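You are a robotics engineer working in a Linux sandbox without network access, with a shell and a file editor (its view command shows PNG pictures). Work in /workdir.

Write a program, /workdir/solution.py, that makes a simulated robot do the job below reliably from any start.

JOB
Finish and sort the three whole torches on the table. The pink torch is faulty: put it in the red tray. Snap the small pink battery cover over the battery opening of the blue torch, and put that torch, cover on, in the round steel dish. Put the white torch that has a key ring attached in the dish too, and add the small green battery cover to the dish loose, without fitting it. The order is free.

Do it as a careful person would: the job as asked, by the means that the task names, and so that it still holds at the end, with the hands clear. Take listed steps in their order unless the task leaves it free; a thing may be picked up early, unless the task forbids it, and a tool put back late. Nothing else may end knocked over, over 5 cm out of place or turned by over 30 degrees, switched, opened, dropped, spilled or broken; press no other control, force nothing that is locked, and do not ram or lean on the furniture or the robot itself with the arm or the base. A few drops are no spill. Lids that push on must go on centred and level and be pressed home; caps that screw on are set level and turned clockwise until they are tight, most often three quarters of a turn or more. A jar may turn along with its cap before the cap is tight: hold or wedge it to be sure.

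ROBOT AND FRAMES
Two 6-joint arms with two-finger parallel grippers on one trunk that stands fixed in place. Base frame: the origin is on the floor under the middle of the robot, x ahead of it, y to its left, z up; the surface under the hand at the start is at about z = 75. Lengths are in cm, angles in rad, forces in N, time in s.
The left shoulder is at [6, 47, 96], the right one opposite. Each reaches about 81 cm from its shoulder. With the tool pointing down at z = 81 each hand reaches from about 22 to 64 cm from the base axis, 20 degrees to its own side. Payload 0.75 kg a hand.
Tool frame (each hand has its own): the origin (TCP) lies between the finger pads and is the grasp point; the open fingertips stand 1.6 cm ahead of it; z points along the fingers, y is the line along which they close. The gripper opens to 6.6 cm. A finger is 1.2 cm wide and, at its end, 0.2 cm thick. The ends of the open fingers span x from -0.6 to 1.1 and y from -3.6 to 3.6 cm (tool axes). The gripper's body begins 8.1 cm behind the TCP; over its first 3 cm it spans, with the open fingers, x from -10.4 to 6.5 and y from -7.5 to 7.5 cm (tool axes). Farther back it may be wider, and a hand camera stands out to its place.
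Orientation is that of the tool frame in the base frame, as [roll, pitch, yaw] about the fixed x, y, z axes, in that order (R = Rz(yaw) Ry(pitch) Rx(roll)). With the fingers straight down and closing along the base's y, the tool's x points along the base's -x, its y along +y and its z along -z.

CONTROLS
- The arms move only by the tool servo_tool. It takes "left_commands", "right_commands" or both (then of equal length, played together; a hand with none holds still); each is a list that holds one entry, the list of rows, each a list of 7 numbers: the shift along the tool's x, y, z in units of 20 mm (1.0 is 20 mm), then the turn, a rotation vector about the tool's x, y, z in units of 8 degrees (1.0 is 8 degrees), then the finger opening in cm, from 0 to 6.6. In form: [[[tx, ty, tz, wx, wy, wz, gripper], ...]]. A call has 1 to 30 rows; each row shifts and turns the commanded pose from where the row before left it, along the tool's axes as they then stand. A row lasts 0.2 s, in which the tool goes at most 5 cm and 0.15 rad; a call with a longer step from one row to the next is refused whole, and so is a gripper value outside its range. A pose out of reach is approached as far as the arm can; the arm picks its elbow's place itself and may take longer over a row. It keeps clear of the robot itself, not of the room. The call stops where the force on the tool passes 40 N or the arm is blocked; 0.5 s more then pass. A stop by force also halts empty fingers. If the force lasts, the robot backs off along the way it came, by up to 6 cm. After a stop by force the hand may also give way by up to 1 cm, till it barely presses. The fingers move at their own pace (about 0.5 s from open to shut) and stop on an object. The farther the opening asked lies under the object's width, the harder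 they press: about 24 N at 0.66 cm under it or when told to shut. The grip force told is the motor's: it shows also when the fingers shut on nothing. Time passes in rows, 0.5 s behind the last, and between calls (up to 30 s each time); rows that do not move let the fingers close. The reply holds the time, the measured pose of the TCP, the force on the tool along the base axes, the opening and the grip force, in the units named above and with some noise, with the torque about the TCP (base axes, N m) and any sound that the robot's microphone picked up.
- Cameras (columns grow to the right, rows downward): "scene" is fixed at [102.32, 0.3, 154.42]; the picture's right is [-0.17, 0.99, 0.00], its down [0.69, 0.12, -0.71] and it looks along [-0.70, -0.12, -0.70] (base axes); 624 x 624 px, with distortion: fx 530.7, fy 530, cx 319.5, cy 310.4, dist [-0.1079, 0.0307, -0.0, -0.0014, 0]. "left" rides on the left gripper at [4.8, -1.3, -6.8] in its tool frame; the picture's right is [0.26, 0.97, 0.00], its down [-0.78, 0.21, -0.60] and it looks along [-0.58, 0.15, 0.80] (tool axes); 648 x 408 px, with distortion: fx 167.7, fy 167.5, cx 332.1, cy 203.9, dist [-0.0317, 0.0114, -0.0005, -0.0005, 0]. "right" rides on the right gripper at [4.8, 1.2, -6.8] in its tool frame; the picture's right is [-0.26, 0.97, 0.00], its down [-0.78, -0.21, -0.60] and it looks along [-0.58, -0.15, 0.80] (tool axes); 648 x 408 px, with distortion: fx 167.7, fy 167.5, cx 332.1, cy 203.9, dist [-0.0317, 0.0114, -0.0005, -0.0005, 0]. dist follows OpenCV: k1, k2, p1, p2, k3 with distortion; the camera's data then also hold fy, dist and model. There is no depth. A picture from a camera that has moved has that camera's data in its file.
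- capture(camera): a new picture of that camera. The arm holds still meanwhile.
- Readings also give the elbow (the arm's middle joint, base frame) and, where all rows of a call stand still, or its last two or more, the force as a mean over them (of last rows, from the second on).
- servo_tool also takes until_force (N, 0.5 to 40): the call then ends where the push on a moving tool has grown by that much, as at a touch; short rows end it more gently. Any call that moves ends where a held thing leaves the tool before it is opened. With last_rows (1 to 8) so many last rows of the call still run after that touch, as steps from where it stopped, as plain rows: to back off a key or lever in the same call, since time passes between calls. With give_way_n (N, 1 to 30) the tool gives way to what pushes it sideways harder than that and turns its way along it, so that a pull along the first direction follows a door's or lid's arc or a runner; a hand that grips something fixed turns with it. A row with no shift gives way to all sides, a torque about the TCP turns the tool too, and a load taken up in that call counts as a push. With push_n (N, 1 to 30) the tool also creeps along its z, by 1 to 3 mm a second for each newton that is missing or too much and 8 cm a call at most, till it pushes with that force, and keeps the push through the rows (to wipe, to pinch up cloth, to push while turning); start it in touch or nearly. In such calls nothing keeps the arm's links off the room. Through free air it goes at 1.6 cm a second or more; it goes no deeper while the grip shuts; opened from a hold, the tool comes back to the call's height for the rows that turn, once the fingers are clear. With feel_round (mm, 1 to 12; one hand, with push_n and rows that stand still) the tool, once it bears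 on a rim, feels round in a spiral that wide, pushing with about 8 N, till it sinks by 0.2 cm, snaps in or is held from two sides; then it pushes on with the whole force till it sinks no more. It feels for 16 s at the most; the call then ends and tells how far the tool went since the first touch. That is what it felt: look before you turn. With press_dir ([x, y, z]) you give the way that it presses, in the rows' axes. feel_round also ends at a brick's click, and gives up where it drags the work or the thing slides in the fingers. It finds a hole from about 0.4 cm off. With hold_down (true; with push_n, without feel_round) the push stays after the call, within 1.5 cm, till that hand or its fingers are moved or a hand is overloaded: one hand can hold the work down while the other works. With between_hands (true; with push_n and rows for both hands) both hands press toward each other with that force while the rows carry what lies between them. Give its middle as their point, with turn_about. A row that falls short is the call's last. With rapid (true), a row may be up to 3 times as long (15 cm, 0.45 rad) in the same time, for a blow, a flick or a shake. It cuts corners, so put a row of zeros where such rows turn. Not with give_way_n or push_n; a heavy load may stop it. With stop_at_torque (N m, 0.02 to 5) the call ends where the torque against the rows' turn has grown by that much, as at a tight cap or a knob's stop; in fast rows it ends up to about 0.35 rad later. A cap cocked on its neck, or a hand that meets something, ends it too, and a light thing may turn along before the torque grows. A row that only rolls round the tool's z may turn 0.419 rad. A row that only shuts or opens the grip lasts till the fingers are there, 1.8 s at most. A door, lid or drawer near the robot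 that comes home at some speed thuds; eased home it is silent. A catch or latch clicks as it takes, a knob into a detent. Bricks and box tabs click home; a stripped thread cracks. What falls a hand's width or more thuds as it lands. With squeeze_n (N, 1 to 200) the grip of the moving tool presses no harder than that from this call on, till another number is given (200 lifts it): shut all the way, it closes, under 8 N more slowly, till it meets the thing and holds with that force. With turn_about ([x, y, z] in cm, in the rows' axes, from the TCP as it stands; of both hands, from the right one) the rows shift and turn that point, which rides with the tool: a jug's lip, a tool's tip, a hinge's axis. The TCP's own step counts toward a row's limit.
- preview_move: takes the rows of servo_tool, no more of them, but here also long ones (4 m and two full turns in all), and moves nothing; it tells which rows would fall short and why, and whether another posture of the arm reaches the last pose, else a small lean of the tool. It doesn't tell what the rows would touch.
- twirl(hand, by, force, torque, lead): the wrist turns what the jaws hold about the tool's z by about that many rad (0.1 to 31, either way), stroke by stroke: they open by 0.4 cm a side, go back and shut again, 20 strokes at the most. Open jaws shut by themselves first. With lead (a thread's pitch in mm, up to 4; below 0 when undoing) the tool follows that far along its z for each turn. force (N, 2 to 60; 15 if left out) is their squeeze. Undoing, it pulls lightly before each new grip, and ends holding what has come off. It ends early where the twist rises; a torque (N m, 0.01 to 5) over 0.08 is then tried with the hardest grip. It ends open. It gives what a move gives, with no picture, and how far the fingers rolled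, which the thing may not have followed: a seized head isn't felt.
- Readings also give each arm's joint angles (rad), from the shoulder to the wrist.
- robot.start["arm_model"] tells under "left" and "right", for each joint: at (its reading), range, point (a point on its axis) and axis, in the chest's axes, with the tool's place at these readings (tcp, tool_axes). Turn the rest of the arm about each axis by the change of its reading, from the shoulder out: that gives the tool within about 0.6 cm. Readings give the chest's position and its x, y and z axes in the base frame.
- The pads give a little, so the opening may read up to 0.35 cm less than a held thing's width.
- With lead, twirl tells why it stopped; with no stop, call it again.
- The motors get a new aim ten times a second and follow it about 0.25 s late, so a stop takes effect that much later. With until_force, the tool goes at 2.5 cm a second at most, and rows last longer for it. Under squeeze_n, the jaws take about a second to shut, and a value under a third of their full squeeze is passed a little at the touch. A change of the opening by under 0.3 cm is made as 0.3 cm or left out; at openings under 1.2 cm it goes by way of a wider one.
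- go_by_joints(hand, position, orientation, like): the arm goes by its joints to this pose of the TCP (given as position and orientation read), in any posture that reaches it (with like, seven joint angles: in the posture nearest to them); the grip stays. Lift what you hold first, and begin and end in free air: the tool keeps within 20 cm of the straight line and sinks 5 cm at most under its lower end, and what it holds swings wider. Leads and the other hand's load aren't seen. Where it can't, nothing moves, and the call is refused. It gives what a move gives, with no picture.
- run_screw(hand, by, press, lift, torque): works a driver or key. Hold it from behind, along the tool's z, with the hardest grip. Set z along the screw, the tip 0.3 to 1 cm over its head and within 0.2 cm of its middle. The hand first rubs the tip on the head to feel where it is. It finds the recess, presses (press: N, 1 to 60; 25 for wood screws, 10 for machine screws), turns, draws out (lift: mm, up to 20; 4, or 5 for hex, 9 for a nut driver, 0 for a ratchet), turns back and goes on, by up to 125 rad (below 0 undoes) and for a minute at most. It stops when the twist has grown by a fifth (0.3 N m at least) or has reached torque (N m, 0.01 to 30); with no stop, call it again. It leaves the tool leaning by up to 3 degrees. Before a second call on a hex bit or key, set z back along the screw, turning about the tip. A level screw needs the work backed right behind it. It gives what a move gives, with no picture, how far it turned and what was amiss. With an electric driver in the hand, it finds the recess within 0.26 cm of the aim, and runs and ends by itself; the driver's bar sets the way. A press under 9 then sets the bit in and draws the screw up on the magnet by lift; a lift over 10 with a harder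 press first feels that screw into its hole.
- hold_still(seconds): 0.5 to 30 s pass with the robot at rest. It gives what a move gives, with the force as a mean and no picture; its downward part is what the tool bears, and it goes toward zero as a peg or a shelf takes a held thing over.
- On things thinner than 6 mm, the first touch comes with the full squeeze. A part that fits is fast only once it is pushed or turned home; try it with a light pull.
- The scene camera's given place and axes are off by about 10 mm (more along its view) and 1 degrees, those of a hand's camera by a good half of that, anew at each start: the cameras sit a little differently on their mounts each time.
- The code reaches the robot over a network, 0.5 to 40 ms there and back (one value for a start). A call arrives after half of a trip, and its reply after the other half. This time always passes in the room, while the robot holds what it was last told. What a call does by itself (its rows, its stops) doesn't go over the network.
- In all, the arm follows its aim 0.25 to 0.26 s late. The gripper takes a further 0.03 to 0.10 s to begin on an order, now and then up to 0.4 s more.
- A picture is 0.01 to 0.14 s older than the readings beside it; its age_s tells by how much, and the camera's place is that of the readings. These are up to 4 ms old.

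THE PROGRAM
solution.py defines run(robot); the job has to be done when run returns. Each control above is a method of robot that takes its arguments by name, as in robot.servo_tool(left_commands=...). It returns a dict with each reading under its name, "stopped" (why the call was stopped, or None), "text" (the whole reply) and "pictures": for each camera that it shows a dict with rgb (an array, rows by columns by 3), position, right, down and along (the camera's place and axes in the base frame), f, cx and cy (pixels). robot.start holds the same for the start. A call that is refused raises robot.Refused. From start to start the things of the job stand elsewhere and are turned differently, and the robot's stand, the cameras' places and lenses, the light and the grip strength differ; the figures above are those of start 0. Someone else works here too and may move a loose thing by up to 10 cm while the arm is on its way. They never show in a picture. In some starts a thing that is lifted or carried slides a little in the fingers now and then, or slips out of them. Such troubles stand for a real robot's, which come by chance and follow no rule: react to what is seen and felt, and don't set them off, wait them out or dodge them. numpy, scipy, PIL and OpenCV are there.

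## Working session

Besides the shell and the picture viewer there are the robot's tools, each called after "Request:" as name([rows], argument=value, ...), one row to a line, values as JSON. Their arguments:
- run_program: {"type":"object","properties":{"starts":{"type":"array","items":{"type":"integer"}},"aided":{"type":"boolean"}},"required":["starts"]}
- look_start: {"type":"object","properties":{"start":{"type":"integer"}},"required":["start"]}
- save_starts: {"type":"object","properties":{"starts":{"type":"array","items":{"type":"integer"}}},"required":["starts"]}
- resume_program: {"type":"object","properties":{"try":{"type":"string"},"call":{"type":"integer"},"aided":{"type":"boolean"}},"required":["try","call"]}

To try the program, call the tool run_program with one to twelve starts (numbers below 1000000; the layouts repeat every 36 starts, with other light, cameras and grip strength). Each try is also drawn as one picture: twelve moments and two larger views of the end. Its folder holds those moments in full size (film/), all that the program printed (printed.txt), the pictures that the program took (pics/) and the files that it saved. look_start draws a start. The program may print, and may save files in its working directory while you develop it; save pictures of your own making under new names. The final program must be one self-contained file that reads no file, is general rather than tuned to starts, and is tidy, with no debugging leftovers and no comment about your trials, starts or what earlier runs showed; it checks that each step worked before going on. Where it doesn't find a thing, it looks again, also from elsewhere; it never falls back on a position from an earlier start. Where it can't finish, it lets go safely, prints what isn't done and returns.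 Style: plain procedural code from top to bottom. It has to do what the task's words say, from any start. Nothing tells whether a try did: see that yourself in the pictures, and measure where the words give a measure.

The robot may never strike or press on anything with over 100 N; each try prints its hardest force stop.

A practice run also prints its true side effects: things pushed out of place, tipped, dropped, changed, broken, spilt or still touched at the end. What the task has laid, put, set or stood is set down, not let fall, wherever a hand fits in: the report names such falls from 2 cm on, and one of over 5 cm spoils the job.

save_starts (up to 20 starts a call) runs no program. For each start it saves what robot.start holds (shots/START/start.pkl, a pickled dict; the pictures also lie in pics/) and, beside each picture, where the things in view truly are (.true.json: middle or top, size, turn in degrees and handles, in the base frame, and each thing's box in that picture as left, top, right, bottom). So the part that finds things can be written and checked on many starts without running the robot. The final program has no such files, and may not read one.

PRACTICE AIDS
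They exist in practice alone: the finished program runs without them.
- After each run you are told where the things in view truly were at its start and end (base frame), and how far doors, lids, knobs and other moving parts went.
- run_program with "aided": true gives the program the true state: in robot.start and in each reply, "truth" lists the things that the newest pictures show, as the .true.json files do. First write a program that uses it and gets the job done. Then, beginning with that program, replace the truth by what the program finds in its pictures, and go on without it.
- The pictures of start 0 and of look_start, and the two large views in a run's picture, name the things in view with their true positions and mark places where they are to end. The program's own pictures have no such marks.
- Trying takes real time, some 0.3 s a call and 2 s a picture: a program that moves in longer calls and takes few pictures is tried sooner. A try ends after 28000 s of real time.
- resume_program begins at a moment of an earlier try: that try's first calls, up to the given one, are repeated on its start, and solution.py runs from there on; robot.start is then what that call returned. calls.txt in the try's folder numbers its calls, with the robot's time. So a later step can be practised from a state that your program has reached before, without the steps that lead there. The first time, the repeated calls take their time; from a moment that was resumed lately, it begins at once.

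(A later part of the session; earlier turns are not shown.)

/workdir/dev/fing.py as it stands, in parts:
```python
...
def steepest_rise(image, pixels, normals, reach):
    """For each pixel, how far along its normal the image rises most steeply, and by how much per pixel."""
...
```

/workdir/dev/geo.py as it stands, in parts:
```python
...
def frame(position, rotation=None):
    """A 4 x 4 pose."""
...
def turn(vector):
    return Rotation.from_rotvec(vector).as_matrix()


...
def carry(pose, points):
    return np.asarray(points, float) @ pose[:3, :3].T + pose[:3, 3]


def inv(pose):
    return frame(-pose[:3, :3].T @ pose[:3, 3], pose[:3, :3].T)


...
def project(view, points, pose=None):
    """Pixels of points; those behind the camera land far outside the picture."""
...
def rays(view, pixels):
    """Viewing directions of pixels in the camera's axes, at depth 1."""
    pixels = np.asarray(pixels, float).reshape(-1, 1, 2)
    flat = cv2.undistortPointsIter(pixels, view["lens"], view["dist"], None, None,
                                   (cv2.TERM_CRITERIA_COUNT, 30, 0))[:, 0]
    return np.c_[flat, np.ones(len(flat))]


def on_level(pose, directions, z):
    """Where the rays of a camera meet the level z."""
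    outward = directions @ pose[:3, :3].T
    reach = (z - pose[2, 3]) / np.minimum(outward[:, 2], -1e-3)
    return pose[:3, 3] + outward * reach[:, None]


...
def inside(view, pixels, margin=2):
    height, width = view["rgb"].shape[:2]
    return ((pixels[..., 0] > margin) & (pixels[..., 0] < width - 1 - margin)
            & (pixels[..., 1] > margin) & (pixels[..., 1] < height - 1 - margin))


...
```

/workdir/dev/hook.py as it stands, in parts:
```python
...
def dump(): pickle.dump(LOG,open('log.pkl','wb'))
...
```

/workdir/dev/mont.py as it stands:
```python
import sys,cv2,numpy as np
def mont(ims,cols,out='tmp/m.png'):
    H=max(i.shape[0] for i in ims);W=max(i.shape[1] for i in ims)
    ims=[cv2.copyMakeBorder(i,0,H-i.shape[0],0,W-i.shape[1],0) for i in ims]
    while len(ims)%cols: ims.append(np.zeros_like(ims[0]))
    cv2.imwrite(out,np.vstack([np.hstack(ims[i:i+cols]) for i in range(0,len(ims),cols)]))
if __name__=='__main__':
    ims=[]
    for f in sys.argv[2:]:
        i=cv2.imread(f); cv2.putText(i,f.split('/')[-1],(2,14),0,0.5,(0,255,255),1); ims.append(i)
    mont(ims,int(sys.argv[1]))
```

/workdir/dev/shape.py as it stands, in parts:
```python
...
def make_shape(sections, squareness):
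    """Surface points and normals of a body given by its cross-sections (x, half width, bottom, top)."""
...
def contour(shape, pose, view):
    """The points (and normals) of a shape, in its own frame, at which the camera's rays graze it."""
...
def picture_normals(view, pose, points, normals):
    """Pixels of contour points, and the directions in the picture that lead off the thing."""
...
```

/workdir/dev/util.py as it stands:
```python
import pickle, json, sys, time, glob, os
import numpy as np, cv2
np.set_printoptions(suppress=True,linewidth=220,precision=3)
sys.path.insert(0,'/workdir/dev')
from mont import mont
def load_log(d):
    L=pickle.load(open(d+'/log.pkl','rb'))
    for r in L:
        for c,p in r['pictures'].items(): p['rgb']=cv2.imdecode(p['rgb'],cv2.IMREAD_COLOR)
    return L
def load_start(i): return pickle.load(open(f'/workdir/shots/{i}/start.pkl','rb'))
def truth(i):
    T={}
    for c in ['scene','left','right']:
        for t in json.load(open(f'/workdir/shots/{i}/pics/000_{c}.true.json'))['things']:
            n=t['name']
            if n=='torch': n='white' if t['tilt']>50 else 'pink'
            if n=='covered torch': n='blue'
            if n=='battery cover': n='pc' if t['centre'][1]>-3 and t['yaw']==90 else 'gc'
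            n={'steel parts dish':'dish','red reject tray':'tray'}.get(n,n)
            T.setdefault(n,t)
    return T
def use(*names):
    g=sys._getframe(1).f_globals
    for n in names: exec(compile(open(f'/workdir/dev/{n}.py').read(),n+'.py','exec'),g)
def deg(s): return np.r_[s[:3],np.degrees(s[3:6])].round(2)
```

View /workdir/tmp/m.png

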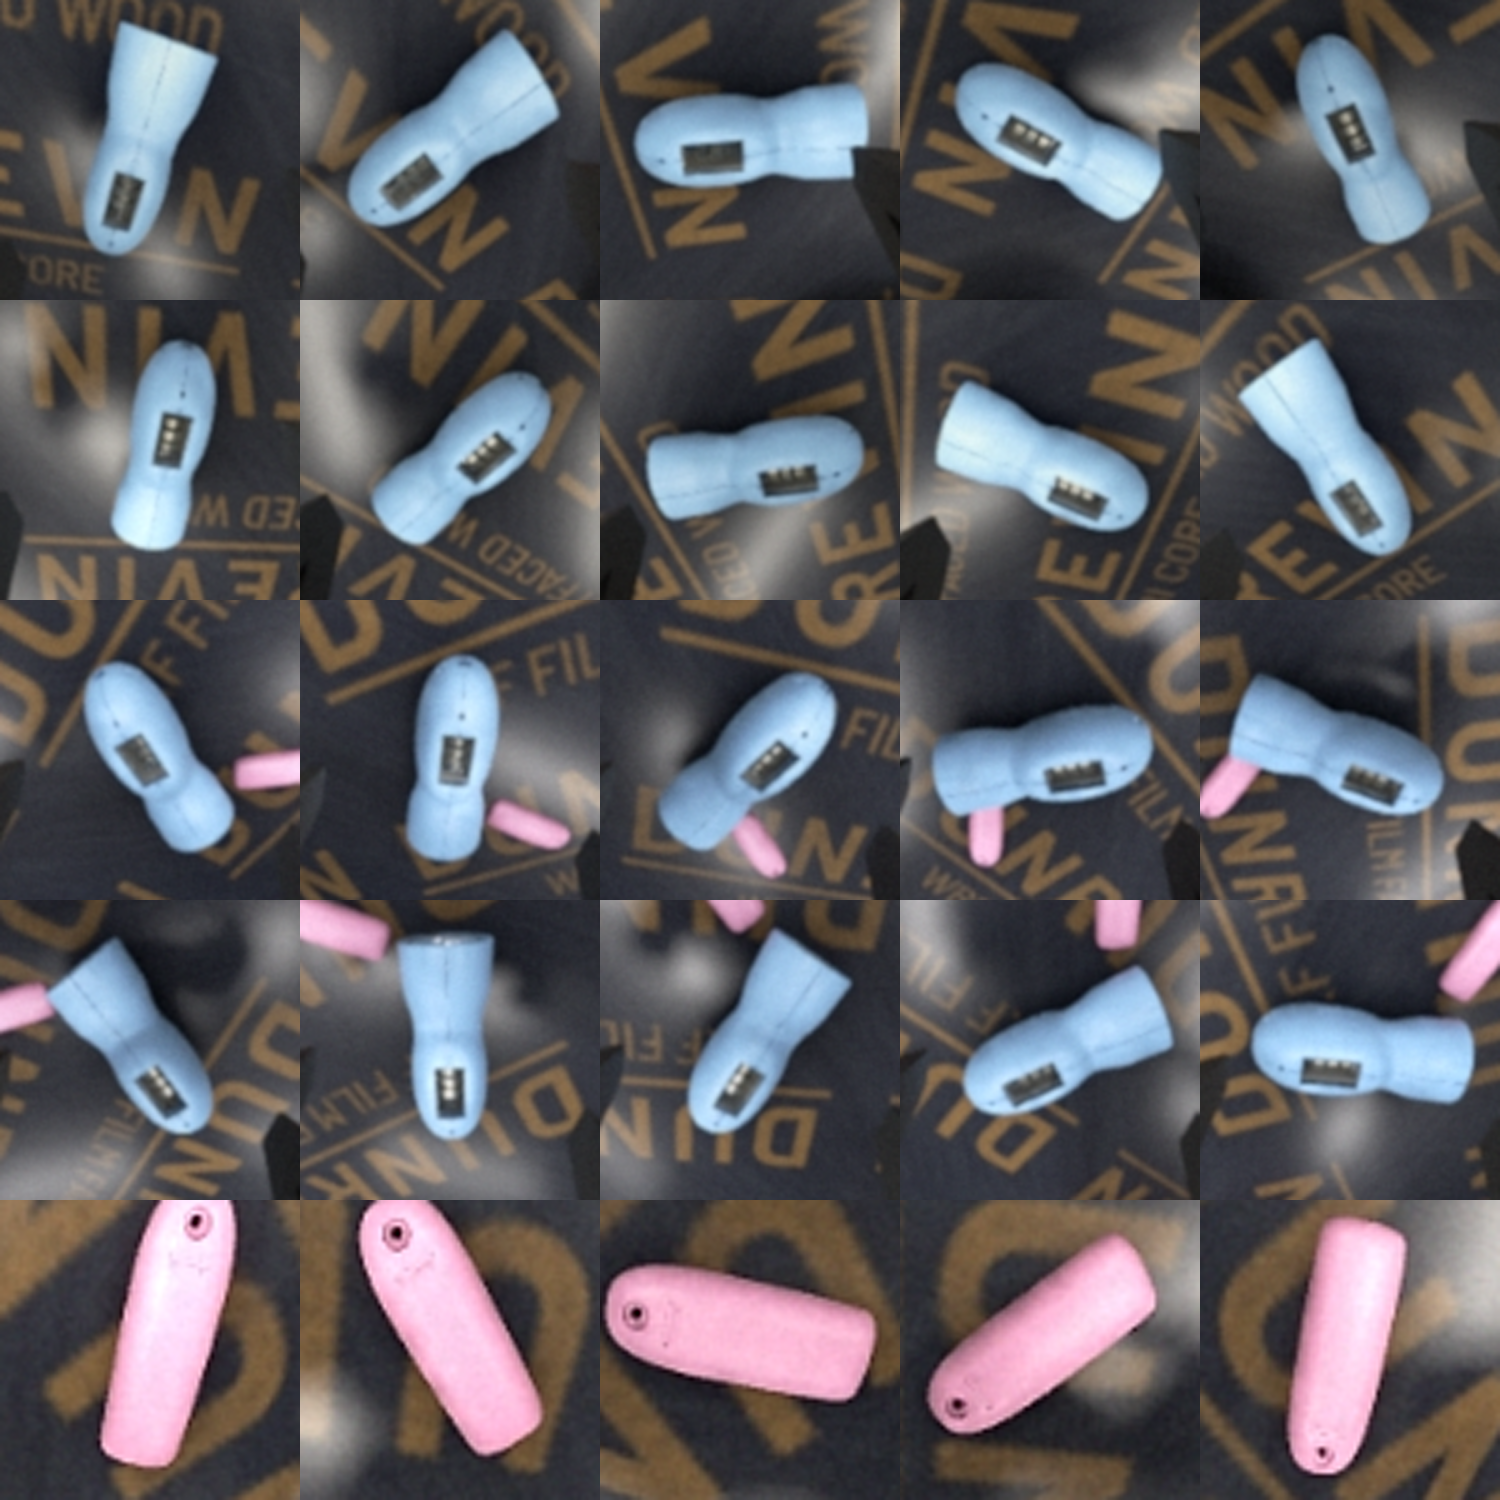

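```bash
cd /workdir; cat > tmp/e.py <<'E'
import sys; sys.path.insert(0,'dev')
from util import *
use('geo','reg','fing','shape')
VV=pickle.load(open('tmp/views.pkl','rb'))
XS=np.array([-3.15,-3.0,-2.6,-2,-1.2,-0.4,0.3,0.8,1.3,2.2,3.15])
hw=np.array([0.15,.4,.75,1.0,1.15,1.1,1.0,.9,1.0,1.15,1.2]); hh=np.array([.2,.6,1.05,1.4,1.6,1.5,1.25,1.1,1.15,1.2,1.2])
def shp(p):
    n=len(XS); w,h,c=p[:n],p[n:2*n],p[2*n:3*n]
    return make_shape(np.c_[XS,w,c-h,c+h],p[3*n])
p=np.r_[hw,hh,0*hw,2.0]; p0=p.copy()
Q={}
for si in (14,24):
    t=truth(si)['blue']; Q[si]=np.r_[t['centre'][:2],np.radians(t['yaw']),1.0]
    for v in VV[si]: v['im']=-v['rgb'][...,2].astype(np.float32)
    # coarse
    P=[]
    for v in VV[si]:
        im=v['rgb'].astype(int); m=((im[...,2]>135)&(im[...,2]-im[...,0]>18)).astype(np.uint8)
        n,lab,st,ce=cv2.connectedComponentsWithStats(m); c=project(v,np.array(t['centre']))
        k=1+np.argmin(np.linalg.norm(ce[1:]-c,axis=1)+1000*(st[1:,4]<300)); P.append(on_level(v['pose'],rays(v,ce[k]),76.5)[0])
    Q[si][:2]=np.median(P,0)[:2]
def pose(q):
    T=frame([q[0],q[1],75],turn([0,0,q[2]]))@np.diag([q[3]]*3+[1])@frame([0,0,1.5],turn([0,np.radians(7),0])); return T
def cont(sh,q,v):
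    T=pose(q); R=frame(T[:3,3],T[:3,:3]/q[3]); s2=(sh[0]*q[3],sh[1])
    pts,nr=contour(s2,R,v); return picture_normals(v,R,pts,nr)
from scipy.spatial import cKDTree
for it,reach in enumerate((8,5,3,2,2,2)):
    sh=shp(p); obs=[]
    for si in Q:
        for v in VV[si]:
            px,nr=cont(sh,Q[si],v); off,st=steepest_rise(v['im'],px,nr,reach); ok=(st>25)&inside(v,px,4)
            if ok.sum()>20: obs.append((si,v,(px+nr*off[:,None])[ok][::2]))
    def res(x):
        sh=shp(x[:-8]); q={14:x[-8:-4],24:x[-4:]}; out=[]
        for si,v,seen in obs:
            px,nr=cont(sh,q[si],v); k=cKDTree(px).query(seen)[1]; out.append(((px[k]-seen)*nr[k]).sum(1))
        return np.concatenate(out)
    x=np.r_[p,Q[14],Q[24]]
    for k in range(2):
        r=res(x); J=np.array([(res(x+d)-r)/2e-3 for d in np.eye(len(x))*2e-3]).T
        J[np.abs(J).max(1)>300]=0
        w=1/(1+(r/(0.2*reach))**2); n=len(XS)
        pw=np.r_[np.ones(2*n)*1,np.ones(n)*300,1,0,0,0,1e4,0,0,0,1e4]; x0=np.r_[p0,0,0,0,1,0,0,0,1]
        if it<1: pw[:-8]=1e7
        x=x-np.linalg.solve(J.T@(w[:,None]*J)+np.diag(pw+1),J.T@(w*r)+pw*(x-x0))
    p=x[:-8]; Q={14:x[-8:-4],24:x[-4:]}; print(reach,np.median(np.abs(res(x))),Q)
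n=len(XS); print(np.c_[XS,p[:n],p[n:2*n],p[2*n:3*n]],p[-1])
pickle.dump((XS,p,Q),open('tmp/torchfit.pkl','wb'))
ims=[]
for si in Q:
  for v in VV[si][::4]:
    px,nr=cont(shp(p),Q[si],v); c=px.mean(0).round().astype(int)
    im=cv2.copyMakeBorder(v['rgb'][...,::-1],100,100,100,100,0); im=cv2.resize(im[c[1]+40:c[1]+160,c[0]+40:c[0]+160],None,fx=3,fy=3,interpolation=cv2.INTER_CUBIC)
    for a in ((px-c+60.5)*3-.5): cv2.circle(im,tuple(a.round().astype(int)),1,(0,0,255),-1)
    ims.append(im)
mont(ims[:16],4)
E
time python tmp/e.py
```

```text
8 0.9131385709751374 {14: array([ 33.302, -15.601,   0.69 ,   1.045]), 24: array([31.786, 14.266, -2.79 ,  1.05 ])}
5 0.1788100172614849 {14: array([ 33.255, -15.62 ,   0.701,   1.011]), 24: array([31.815, 14.268, -2.788,  1.01 ])}
3 0.17532857593988718 {14: array([ 33.251, -15.627,   0.703,   1.008]), 24: array([31.823, 14.271, -2.788,  1.006])}
2 0.17273161761885092 {14: array([ 33.251, -15.627,   0.703,   1.008]), 24: array([31.822, 14.271, -2.787,  1.006])}
2 0.17157755629835952 {14: array([ 33.25 , -15.627,   0.703,   1.008]), 24: array([31.823, 14.271, -2.787,  1.006])}
2 0.17554443760662797 {14: array([ 33.25 , -15.628,   0.703,   1.009]), 24: array([31.823, 14.271, -2.787,  1.007])}
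[[-3.15   0.119  0.137  0.012]
 [-3.     0.511  0.785  0.073]
 [-2.6    0.846  1.329  0.066]
 [-2.     1.067  1.674  0.09 ]
 [-1.2    1.178  1.791  0.098]
 [-0.4    1.164  1.795  0.079]
 [ 0.3    1.052  1.535  0.084]
 [ 0.8    1.029  1.097  0.151]
 [ 1.3    1.143  1.154  0.158]
 [ 2.2    1.294  1.265  0.162]
 [ 3.15   1.308  1.408  0.075]] 2.1239139114477568Traceback (most recent call last):
  File "/workdir/tmp/e.py", line 54, in <module>
    im=cv2.copyMakeBorder(v['rgb'][...,::-1],100,100,100,100,0); im=cv2.resize(im[c[1]+40:c[1]+160,c[0]+40:c[0]+160],None,fx=3,fy=3,interpolation=cv2.INTER_CUBIC)
                                                                    ~~~~~~~~~~^^^^^^^^^^^^^^^^^^^^^^^^^^^^^^^^^^^^^^^^^^^^^^^^^^^^^^^^^^^^^^^^^^^^^^^^^^^^^^^^^^^^
cv2.error: OpenCV(4.12.0) /io/opencv/modules/imgproc/src/resize.cpp:4208: error: (-215:Assertion failed) !ssize.empty() in function 'resize'


real	0m12.475s
user	0m13.758s
sys	0m0.135s
```

View /workdir/tmp/m.png

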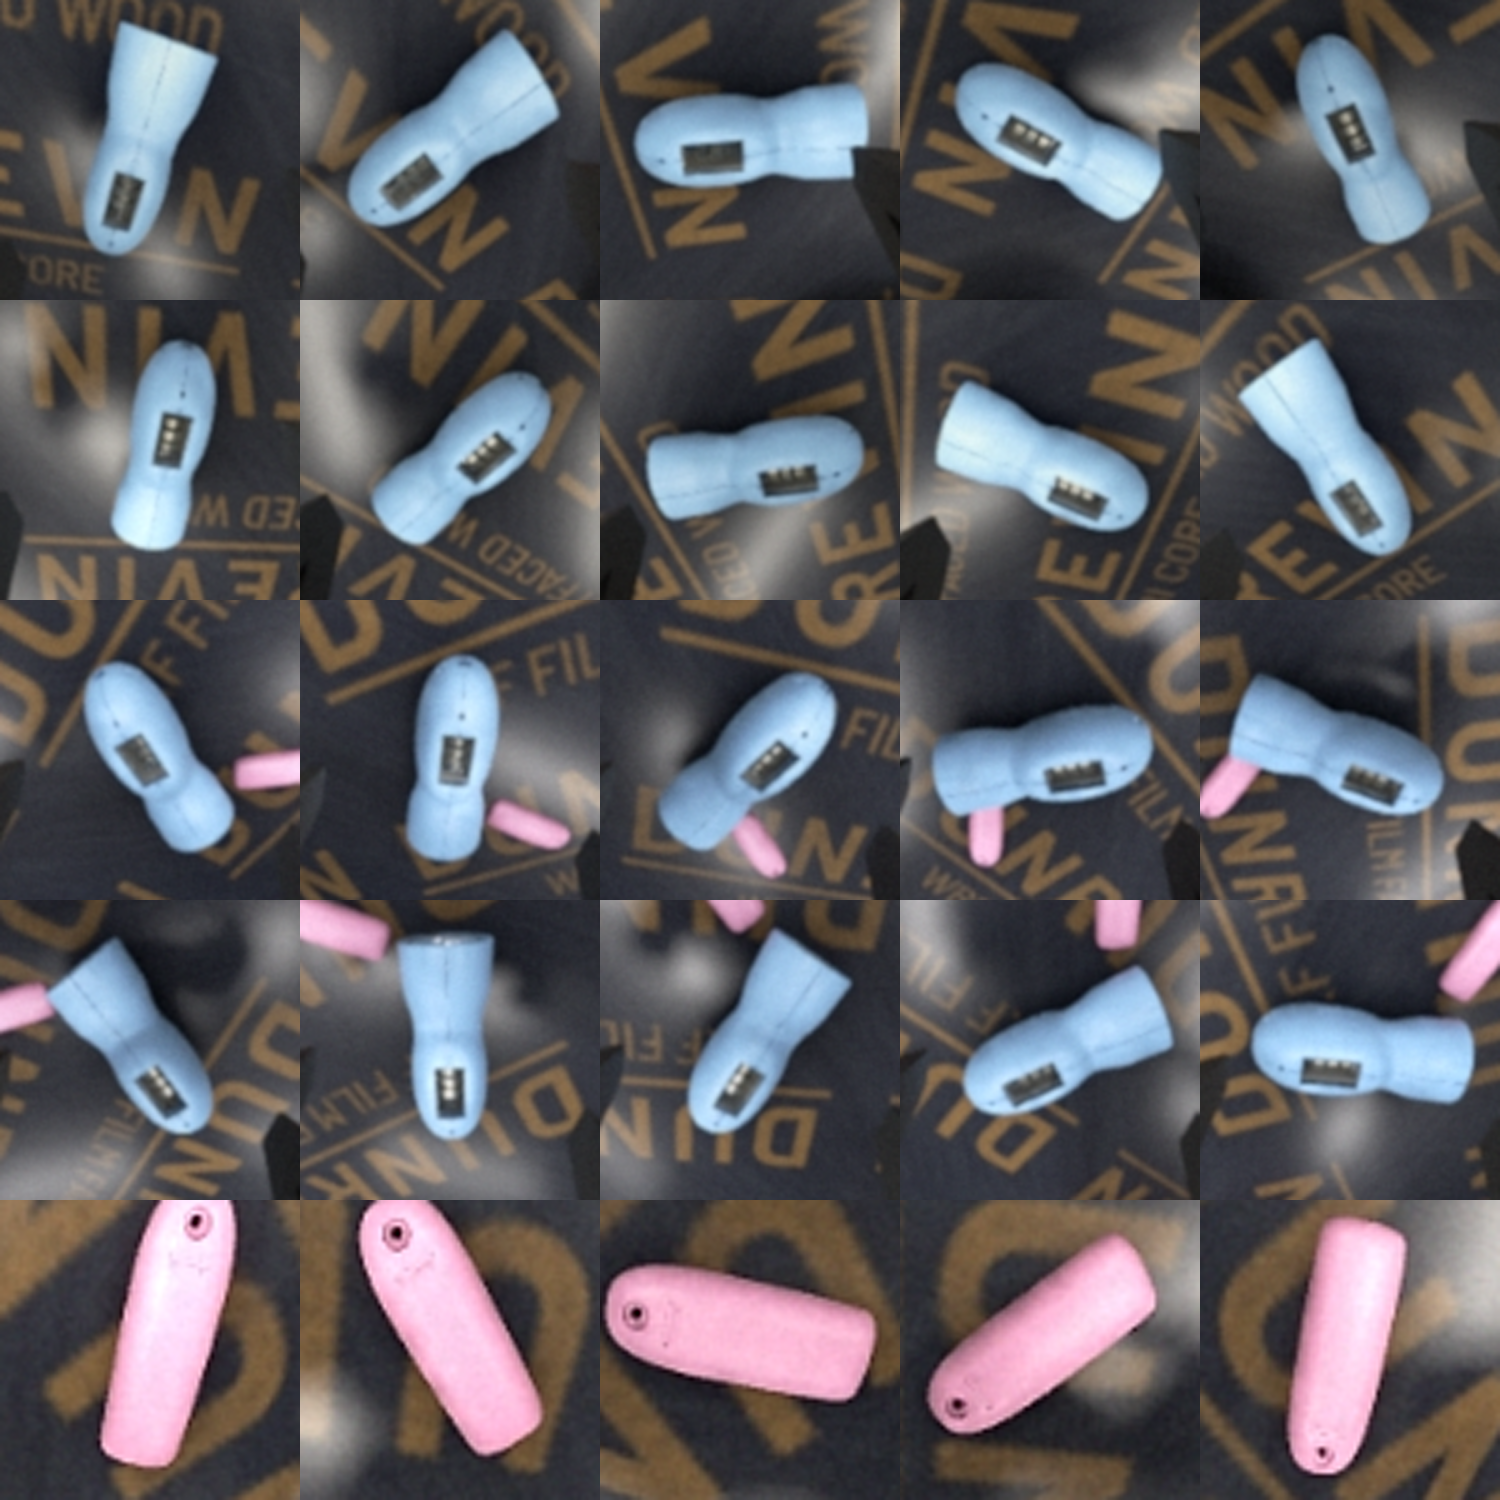

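```bash
cd /workdir; cat > dev/shape.py <<'E'


# ---------------------------------------------------------------- shapes and their outlines in a picture

def make_shape(sections, squareness, window=()):
    """A body given by its cross-sections (x, half width, bottom, top), and the corners of a dark window in it."""
    sections = np.array(sections, float)
    arc = np.r_[0, np.cumsum(np.linalg.norm(np.diff(sections, axis=0), axis=1))]
    x, half, bottom, top = PchipInterpolator(arc, sections)(np.linspace(0, arc[-1], 48)).T[:, :, None]
    around = np.linspace(0, 2 * np.pi, 33)
    cos, sin = (np.sign(c) * np.abs(c) ** (2 / squareness) for c in (np.cos(around), np.sin(around)))
    points = np.stack([x + 0 * cos, half * cos, (top + bottom) / 2 + (top - bottom) / 2 * sin], -1)
    normals = np.cross(np.gradient(points, axis=1), np.gradient(points, axis=0))
    normals /= np.linalg.norm(normals, axis=-1, keepdims=True) + 1e-12
    ends = np.ones_like(normals[:1]) * [1, 0, 0]
    return {"points": np.vstack([points[:1], points, points[-1:]]), "normals": np.vstack([-ends, normals, ends]),
            "window": along_edges([*window, *window[:1]], 0.07)}


def along_edges(corners, spacing):
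    """Points along a chain of straight edges, clear of the corners, each with the edge's direction."""
    found = [np.zeros((0, 6))]
    for first, second in zip(np.array(corners), np.array(corners)[1:]):
        length = np.linalg.norm(second - first)
        parts = np.linspace(0.2, 0.8, int(0.6 * length / spacing) + 2)[:, None]
        found.append(np.c_[first + parts * (second - first), np.ones_like(parts) * (second - first) / length])
    return np.vstack(found)


def outline(shape, pose, view):
    """The edges of a shape, in its own frame, as the camera sees them: points and directions."""
    eye = carry(inv(pose), view["pose"][:3, 3])
    facing = ((shape["points"] - eye) * shape["normals"]).sum(-1)
    both, found = np.concatenate([shape["points"], shape["normals"]], -1), []
    for here, there in ((np.s_[:-1], np.s_[1:]), (np.s_[:, :-1], np.s_[:, 1:])):
        turning = facing[here] * facing[there] < 0
        part = (facing[here] / (facing[here] - facing[there] + 1e-12))[turning][:, None]
        found.append(both[here][turning] * (1 - part) + both[there][turning] * part)
    found = np.vstack(found)
    along = np.cross(found[:, 3:], found[:, :3] - eye)
    along /= np.linalg.norm(along, axis=1, keepdims=True) + 1e-9
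    return np.vstack([np.c_[found[:, :3], along], shape["window"]])


def edge_pixels(view, pose, edges):
    """Pixels of edge points, and the directions in the picture that lead off the thing."""
    pixels = project(view, carry(pose, edges[:, :3]))
    along = project(view, carry(pose, edges[:, :3] + 0.02 * edges[:, 3:])) - pixels
    along /= np.linalg.norm(along, axis=1, keepdims=True) + 1e-9
    return pixels, np.c_[-along[:, 1], along[:, 0]]
E
cat > tmp/e.py <<'E'
import sys; sys.path.insert(0,'dev')
from util import *
use('geo','reg','fing','shape')
from scipy.spatial import cKDTree
VV=pickle.load(open('tmp/views.pkl','rb'))
XS=np.array([-3.15,-3.0,-2.6,-2,-1.2,-0.4,0.3,0.8,1.3,2.2,3.15]); n=len(XS)
hw=np.array([0.12,.5,.85,1.07,1.18,1.16,1.05,1.03,1.14,1.29,1.3]); hh=np.array([.2,.7,1.2,1.5,1.6,1.6,1.4,1.1,1.15,1.25,1.3])
def shp(p):
    w,h,c=p[:n],p[n:2*n],p[2*n:3*n]; a,b,ww,za,zb=p[3*n+1:]
    return make_shape(np.c_[XS,w,c-h,c+h],p[3*n],[[a,ww,za],[b,ww,zb],[b,-ww,zb],[a,-ww,za]][::-1])
p=np.r_[hw,hh,0*hw,2.2,-1.55,-0.03,0.37,1.55,1.55]; p0=p.copy()
Q={14: np.array([ 33.25 , -15.628,   0.703,   1.009]), 24: np.array([31.823, 14.271, -2.787,  1.007])}
for si in (14,24):
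    for v in VV[si]: v['im']=-v['rgb'][...,2].astype(np.float32)
def cont(sh,q,v):
    R=frame([q[0],q[1],75+1.5*q[3]],turn([0,0,q[2]])@turn([0,np.radians(7),0])); s2=dict(sh,points=sh['points']*q[3],window=sh['window']*([q[3]]*3+[1]*3))
    return edge_pixels(v,R,outline(s2,R,v))
nw=len(shp(p)['window'])
for it,reach in enumerate((6,5,3,2,2,2)):
    sh=shp(p); obs=[]
    for si in Q:
        for v in VV[si]:
            px,nr=cont(sh,Q[si],v); off,st=steepest_rise(v['im'],px,nr,reach); ok=(st>25)&inside(v,px,4)
            seen=px+nr*off[:,None]; win=np.arange(len(px))>=len(px)-len(sh['window'])
            if ok.sum()>20: obs.append((si,v,seen[ok&~win][::2],seen[ok&win]))
    def res(x,part=None):
        sh=shp(x[:-8]); q={14:x[-8:-4],24:x[-4:]}; out=[]; nw=len(sh['window'])
        for si,v,s1,s2 in obs:
            PX,NR=cont(sh,q[si],v)
            for j,(px,nr,seen) in enumerate(((PX[:-nw],NR[:-nw],s1),(PX[-nw:],NR[-nw:],s2))):
                if len(seen) and part in(None,j): k=cKDTree(px).query(seen)[1]; out.append(((px[k]-seen)*nr[k]).sum(1))
        return np.concatenate(out)
    x=np.r_[p,Q[14],Q[24]]
    for k in range(2):
        r=res(x); J=np.array([(res(x+d)-r)/2e-3 for d in np.eye(len(x))*2e-3]).T
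        J[np.abs(J).max(1)>300]=0
        w=1/(1+(r/(0.2*reach))**2)
        pw=np.r_[np.ones(n)*1,np.ones(n)*300,np.ones(n)*300,1,np.ones(5),0,0,0,1e4,0,0,0,1e4]; x0=np.r_[p0,0,0,0,1,0,0,0,1]
        x=x-np.linalg.solve(J.T@(w[:,None]*J)+np.diag(pw+1),J.T@(w*r)+pw*(x-x0))
    p=x[:-8]; Q={14:x[-8:-4],24:x[-4:]}; print(reach,np.median(np.abs(res(x,0))),np.median(np.abs(res(x,1))),len(res(x,1)),Q)
print(np.c_[XS,p[:n],p[n:2*n],p[2*n:3*n]],p[3*n:])
pickle.dump((XS,p,Q),open('tmp/torchfit.pkl','wb'))
ims=[]
for si in Q:
  for v in VV[si][::4]:
    px,nr=cont(shp(p),Q[si],v); c=px.mean(0).round().astype(int)
    if not inside(v,c): continue
    im=cv2.copyMakeBorder(v['rgb'][...,::-1],100,100,100,100,0); im=cv2.resize(im[c[1]+50:c[1]+150,c[0]+50:c[0]+150],None,fx=4,fy=4,interpolation=cv2.INTER_CUBIC)
    for a in ((px-c+50.5)*4-.5): cv2.circle(im,tuple(a.round().astype(int)),1,(0,0,255),-1)
    ims.append(im)
mont(ims[:12],4)
E
time python tmp/e.py
```

```text
6 0.1683052104764865 2.4486924867503204 556 {14: array([ 33.253, -15.628,   0.703,   1.009]), 24: array([31.822, 14.27 , -2.787,  1.007])}
5 0.1781842379493755 2.191691624332833 536 {14: array([ 33.25 , -15.628,   0.703,   1.009]), 24: array([31.822, 14.27 , -2.788,  1.007])}
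3 0.17257301408601156 1.5197142349895056 408 {14: array([ 33.25 , -15.627,   0.702,   1.009]), 24: array([31.821, 14.27 , -2.788,  1.007])}
2 0.1755585788913252 0.9019255536096149 372 {14: array([ 33.25 , -15.627,   0.702,   1.01 ]), 24: array([31.82 , 14.27 , -2.788,  1.008])}
2 0.18031226954527 0.7557406572226278 373 {14: array([ 33.25 , -15.627,   0.702,   1.01 ]), 24: array([31.82 , 14.269, -2.788,  1.008])}
2 0.17809634646173061 0.6587301474554459 361 {14: array([ 33.25 , -15.627,   0.702,   1.01 ]), 24: array([31.822, 14.27 , -2.788,  1.008])}
[[-3.15   0.092  0.185  0.006]
 [-3.     0.501  0.743  0.083]
 [-2.6    0.843  1.249  0.077]
 [-2.     1.07   1.544  0.1  ]
 [-1.2    1.179  1.642  0.119]
 [-0.4    1.166  1.634  0.103]
 [ 0.3    1.054  1.43   0.082]
 [ 0.8    1.03   1.098  0.116]
 [ 1.3    1.143  1.138  0.137]
 [ 2.2    1.293  1.228  0.139]
 [ 3.15   1.301  1.358  0.078]] [ 2.257 -1.384 -0.374  0.265  1.066  2.842]
real	0m17.615s
user	0m17.419s
sys	0m0.287s
```

```bash
cd /workdir; sed -i 's/\[a,-ww,za\]\]\[::-1\])/[a,-ww,za]])/' tmp/e.py; python tmp/e.py
```

```text
6 0.17067980451911854 0.18235399436999106 2008 {14: array([ 33.25 , -15.628,   0.702,   1.008]), 24: array([31.82 , 14.271, -2.787,  1.007])}
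5 0.18644863289763614 0.19770805945021752 2131 {14: array([ 33.249, -15.628,   0.702,   1.008]), 24: array([31.822, 14.273, -2.787,  1.008])}
3 0.1814251800015998 0.19214790810722987 2132 {14: array([ 33.251, -15.627,   0.702,   1.009]), 24: array([31.821, 14.273, -2.788,  1.008])}
2 0.17750894955162203 0.18614540580162434 2120 {14: array([ 33.25 , -15.627,   0.702,   1.009]), 24: array([31.821, 14.272, -2.788,  1.009])}
2 0.18857478968008787 0.1821139638615687 2119 {14: array([ 33.251, -15.627,   0.702,   1.009]), 24: array([31.821, 14.272, -2.787,  1.009])}
2 0.18292000749892381 0.1839250258572715 2119 {14: array([ 33.25 , -15.627,   0.702,   1.01 ]), 24: array([31.821, 14.272, -2.787,  1.009])}
[[-3.15   0.099  0.181  0.005]
 [-3.     0.502  0.74   0.082]
 [-2.6    0.843  1.249  0.073]
 [-2.     1.069  1.543  0.099]
 [-1.2    1.177  1.643  0.117]
 [-0.4    1.164  1.637  0.1  ]
 [ 0.3    1.053  1.429  0.078]
 [ 0.8    1.029  1.097  0.117]
 [ 1.3    1.143  1.141  0.133]
 [ 2.2    1.292  1.224  0.14 ]
 [ 3.15   1.3    1.363  0.072]] [ 2.255 -1.776 -0.169  0.414  1.531  1.522]
```

View /workdir/tmp/m.png

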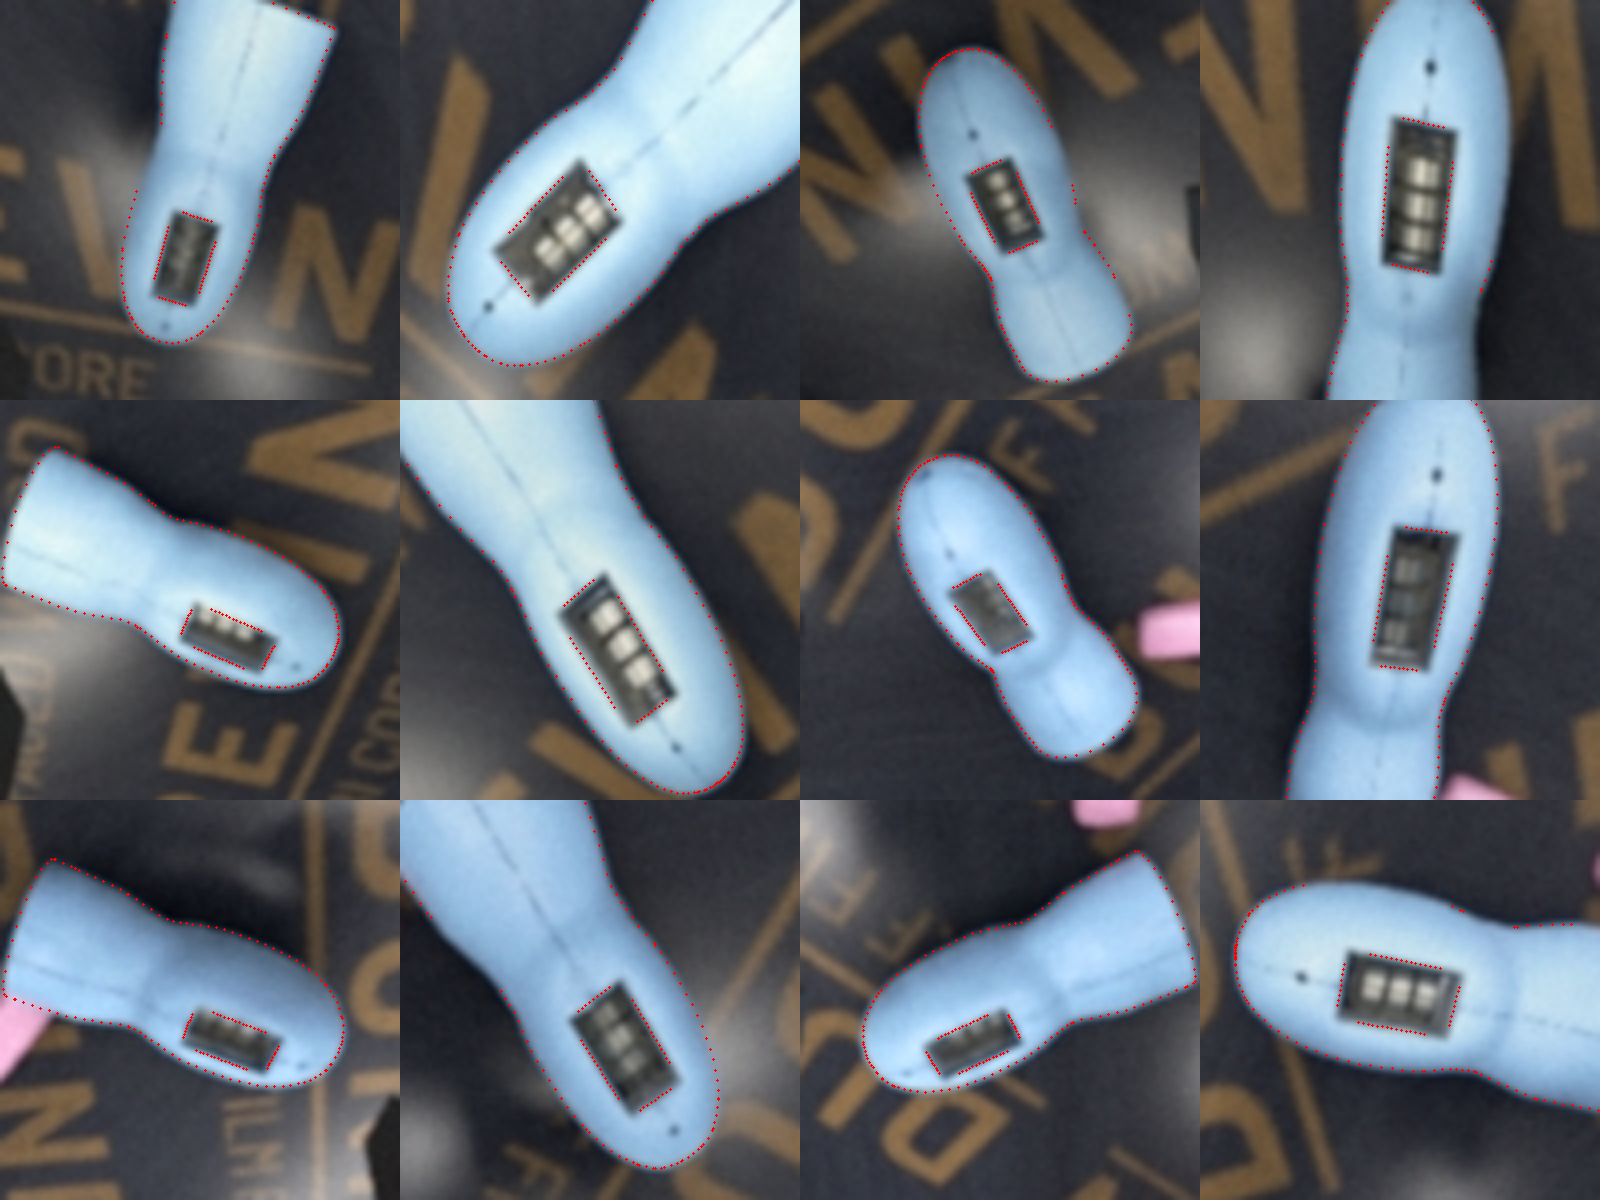

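```bash
cd /workdir; cat > tmp/f.py <<'E'
import sys; sys.path.insert(0,'dev')
from util import *
use('geo','reg','fing','shape')
from scipy.spatial import cKDTree
VV=pickle.load(open('tmp/views.pkl','rb'))[12]
XS=np.array([-1.8,-1.7,-1.4,-0.8,0,1.0,1.65,1.8]); n=len(XS)
hw=np.array([0.1,.3,.5,.62,.65,.64,.6,.5]); top=np.array([.1,.15,.3,.45,.5,.45,.3,.2]); bot=np.zeros(n)
def shp(p): return make_shape(np.c_[XS,p[:n],p[n:2*n],p[2*n:3*n]],p[3*n])
p=np.r_[hw,bot,top,2.5]; p0=p.copy()
P=[]
for v in VV:
    im=v['rgb'].astype(np.float32); v['im']=-im[...,2]
    m=((im[...,0]>180)&(im[...,2]>150)&(im[...,0]-im[...,1]>25)).astype(np.uint8)
    k,lab,st,ce=cv2.connectedComponentsWithStats(m); c=project(v,np.array([40,5,75.2])); k=1+np.argmin(np.linalg.norm(ce[1:]-c,axis=1)+1000*(st[1:,4]<100))
    P.append(on_level(v['pose'],rays(v,ce[k]),75.25)[0]); print(v['pose'][:3,3])
q=np.r_[np.median(P,0)[:2],np.pi/2,1]
def cont(sh,q,v):
    R=frame([q[0],q[1],75],turn([0,0,q[2]])); s2=dict(sh,points=sh['points']*q[3])
    return edge_pixels(v,R,outline(s2,R,v))
for it,reach in enumerate((8,5,3,2,2,2)):
    sh=shp(p); obs=[]
    for v in VV:
        px,nr=cont(sh,q,v); off,st=steepest_rise(v['im'],px,nr,reach); ok=(st>20)&inside(v,px,4)
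        obs.append((v,(px+nr*off[:,None])[ok]))
    def res(x):
        sh=shp(x[:-4]); out=[]
        for v,seen in obs:
            px,nr=cont(sh,x[-4:],v); k=cKDTree(px).query(seen)[1]; out.append(((px[k]-seen)*nr[k]).sum(1))
        return np.concatenate(out)
    x=np.r_[p,q]
    for k in range(2):
        r=res(x); J=np.array([(res(x+d)-r)/2e-3 for d in np.eye(len(x))*2e-3]).T
        J[np.abs(J).max(1)>300]=0
        w=1/(1+(r/(0.2*reach))**2)
        pw=np.r_[np.ones(n)*10,np.ones(n)*100,np.ones(n)*100,1,0,0,0,1e4]; x0=np.r_[p0,0,0,0,1]
        if it<1: pw[:-4]=1e7
        x=x-np.linalg.solve(J.T@(w[:,None]*J)+np.diag(pw+1),J.T@(w*r)+pw*(x-x0))
    p=x[:-4]; q=x[-4:]; print(reach,np.median(np.abs(res(x))),q)
print(np.c_[XS,p[:n],p[n:2*n],p[2*n:3*n]],p[3*n:])
ims=[]
for v in VV:
    px,nr=cont(shp(p),q,v); c=px.mean(0).round().astype(int)
    im=cv2.copyMakeBorder(v['rgb'][...,::-1],100,100,100,100,0); im=cv2.resize(im[c[1]+50:c[1]+150,c[0]+50:c[0]+150],None,fx=4,fy=4,interpolation=cv2.INTER_CUBIC)
    for a in ((px-c+50.5)*4-.5): cv2.circle(im,tuple(a.round().astype(int)),1,(0,255,0),-1)
    ims.append(im)
mont(ims[:12],4)
E
python tmp/f.py
```

```text
[41.055  2.858 84.437]
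[39.277  2.594 84.331]
[38.143  3.718 84.243]
[37.768  5.677 84.502]
[38.816  6.79  84.62 ]
[38.467  7.977 82.242]
[37.056  3.745 82.184]
8 0.3006947049611057 [39.821  4.828  1.584  0.978]
5 0.1091695883018203 [39.839  4.831  1.575  0.979]
3 0.10471144854537939 [39.839  4.834  1.573  0.982]
2 0.10497287936583137 [39.839  4.836  1.572  0.984]
2 0.11357071320438886 [39.839  4.837  1.573  0.984]
2 0.10516157999142714 [39.84   4.837  1.572  0.985]
[[-1.8    0.019  0.004  0.062]
 [-1.7    0.329 -0.026  0.199]
 [-1.4    0.52  -0.038  0.243]
 [-0.8    0.631 -0.13   0.342]
 [ 0.     0.626 -0.057  0.41 ]
 [ 1.     0.616 -0.07   0.355]
 [ 1.65   0.572 -0.048  0.286]
 [ 1.8    0.358 -0.051  0.235]] [2.445]
```

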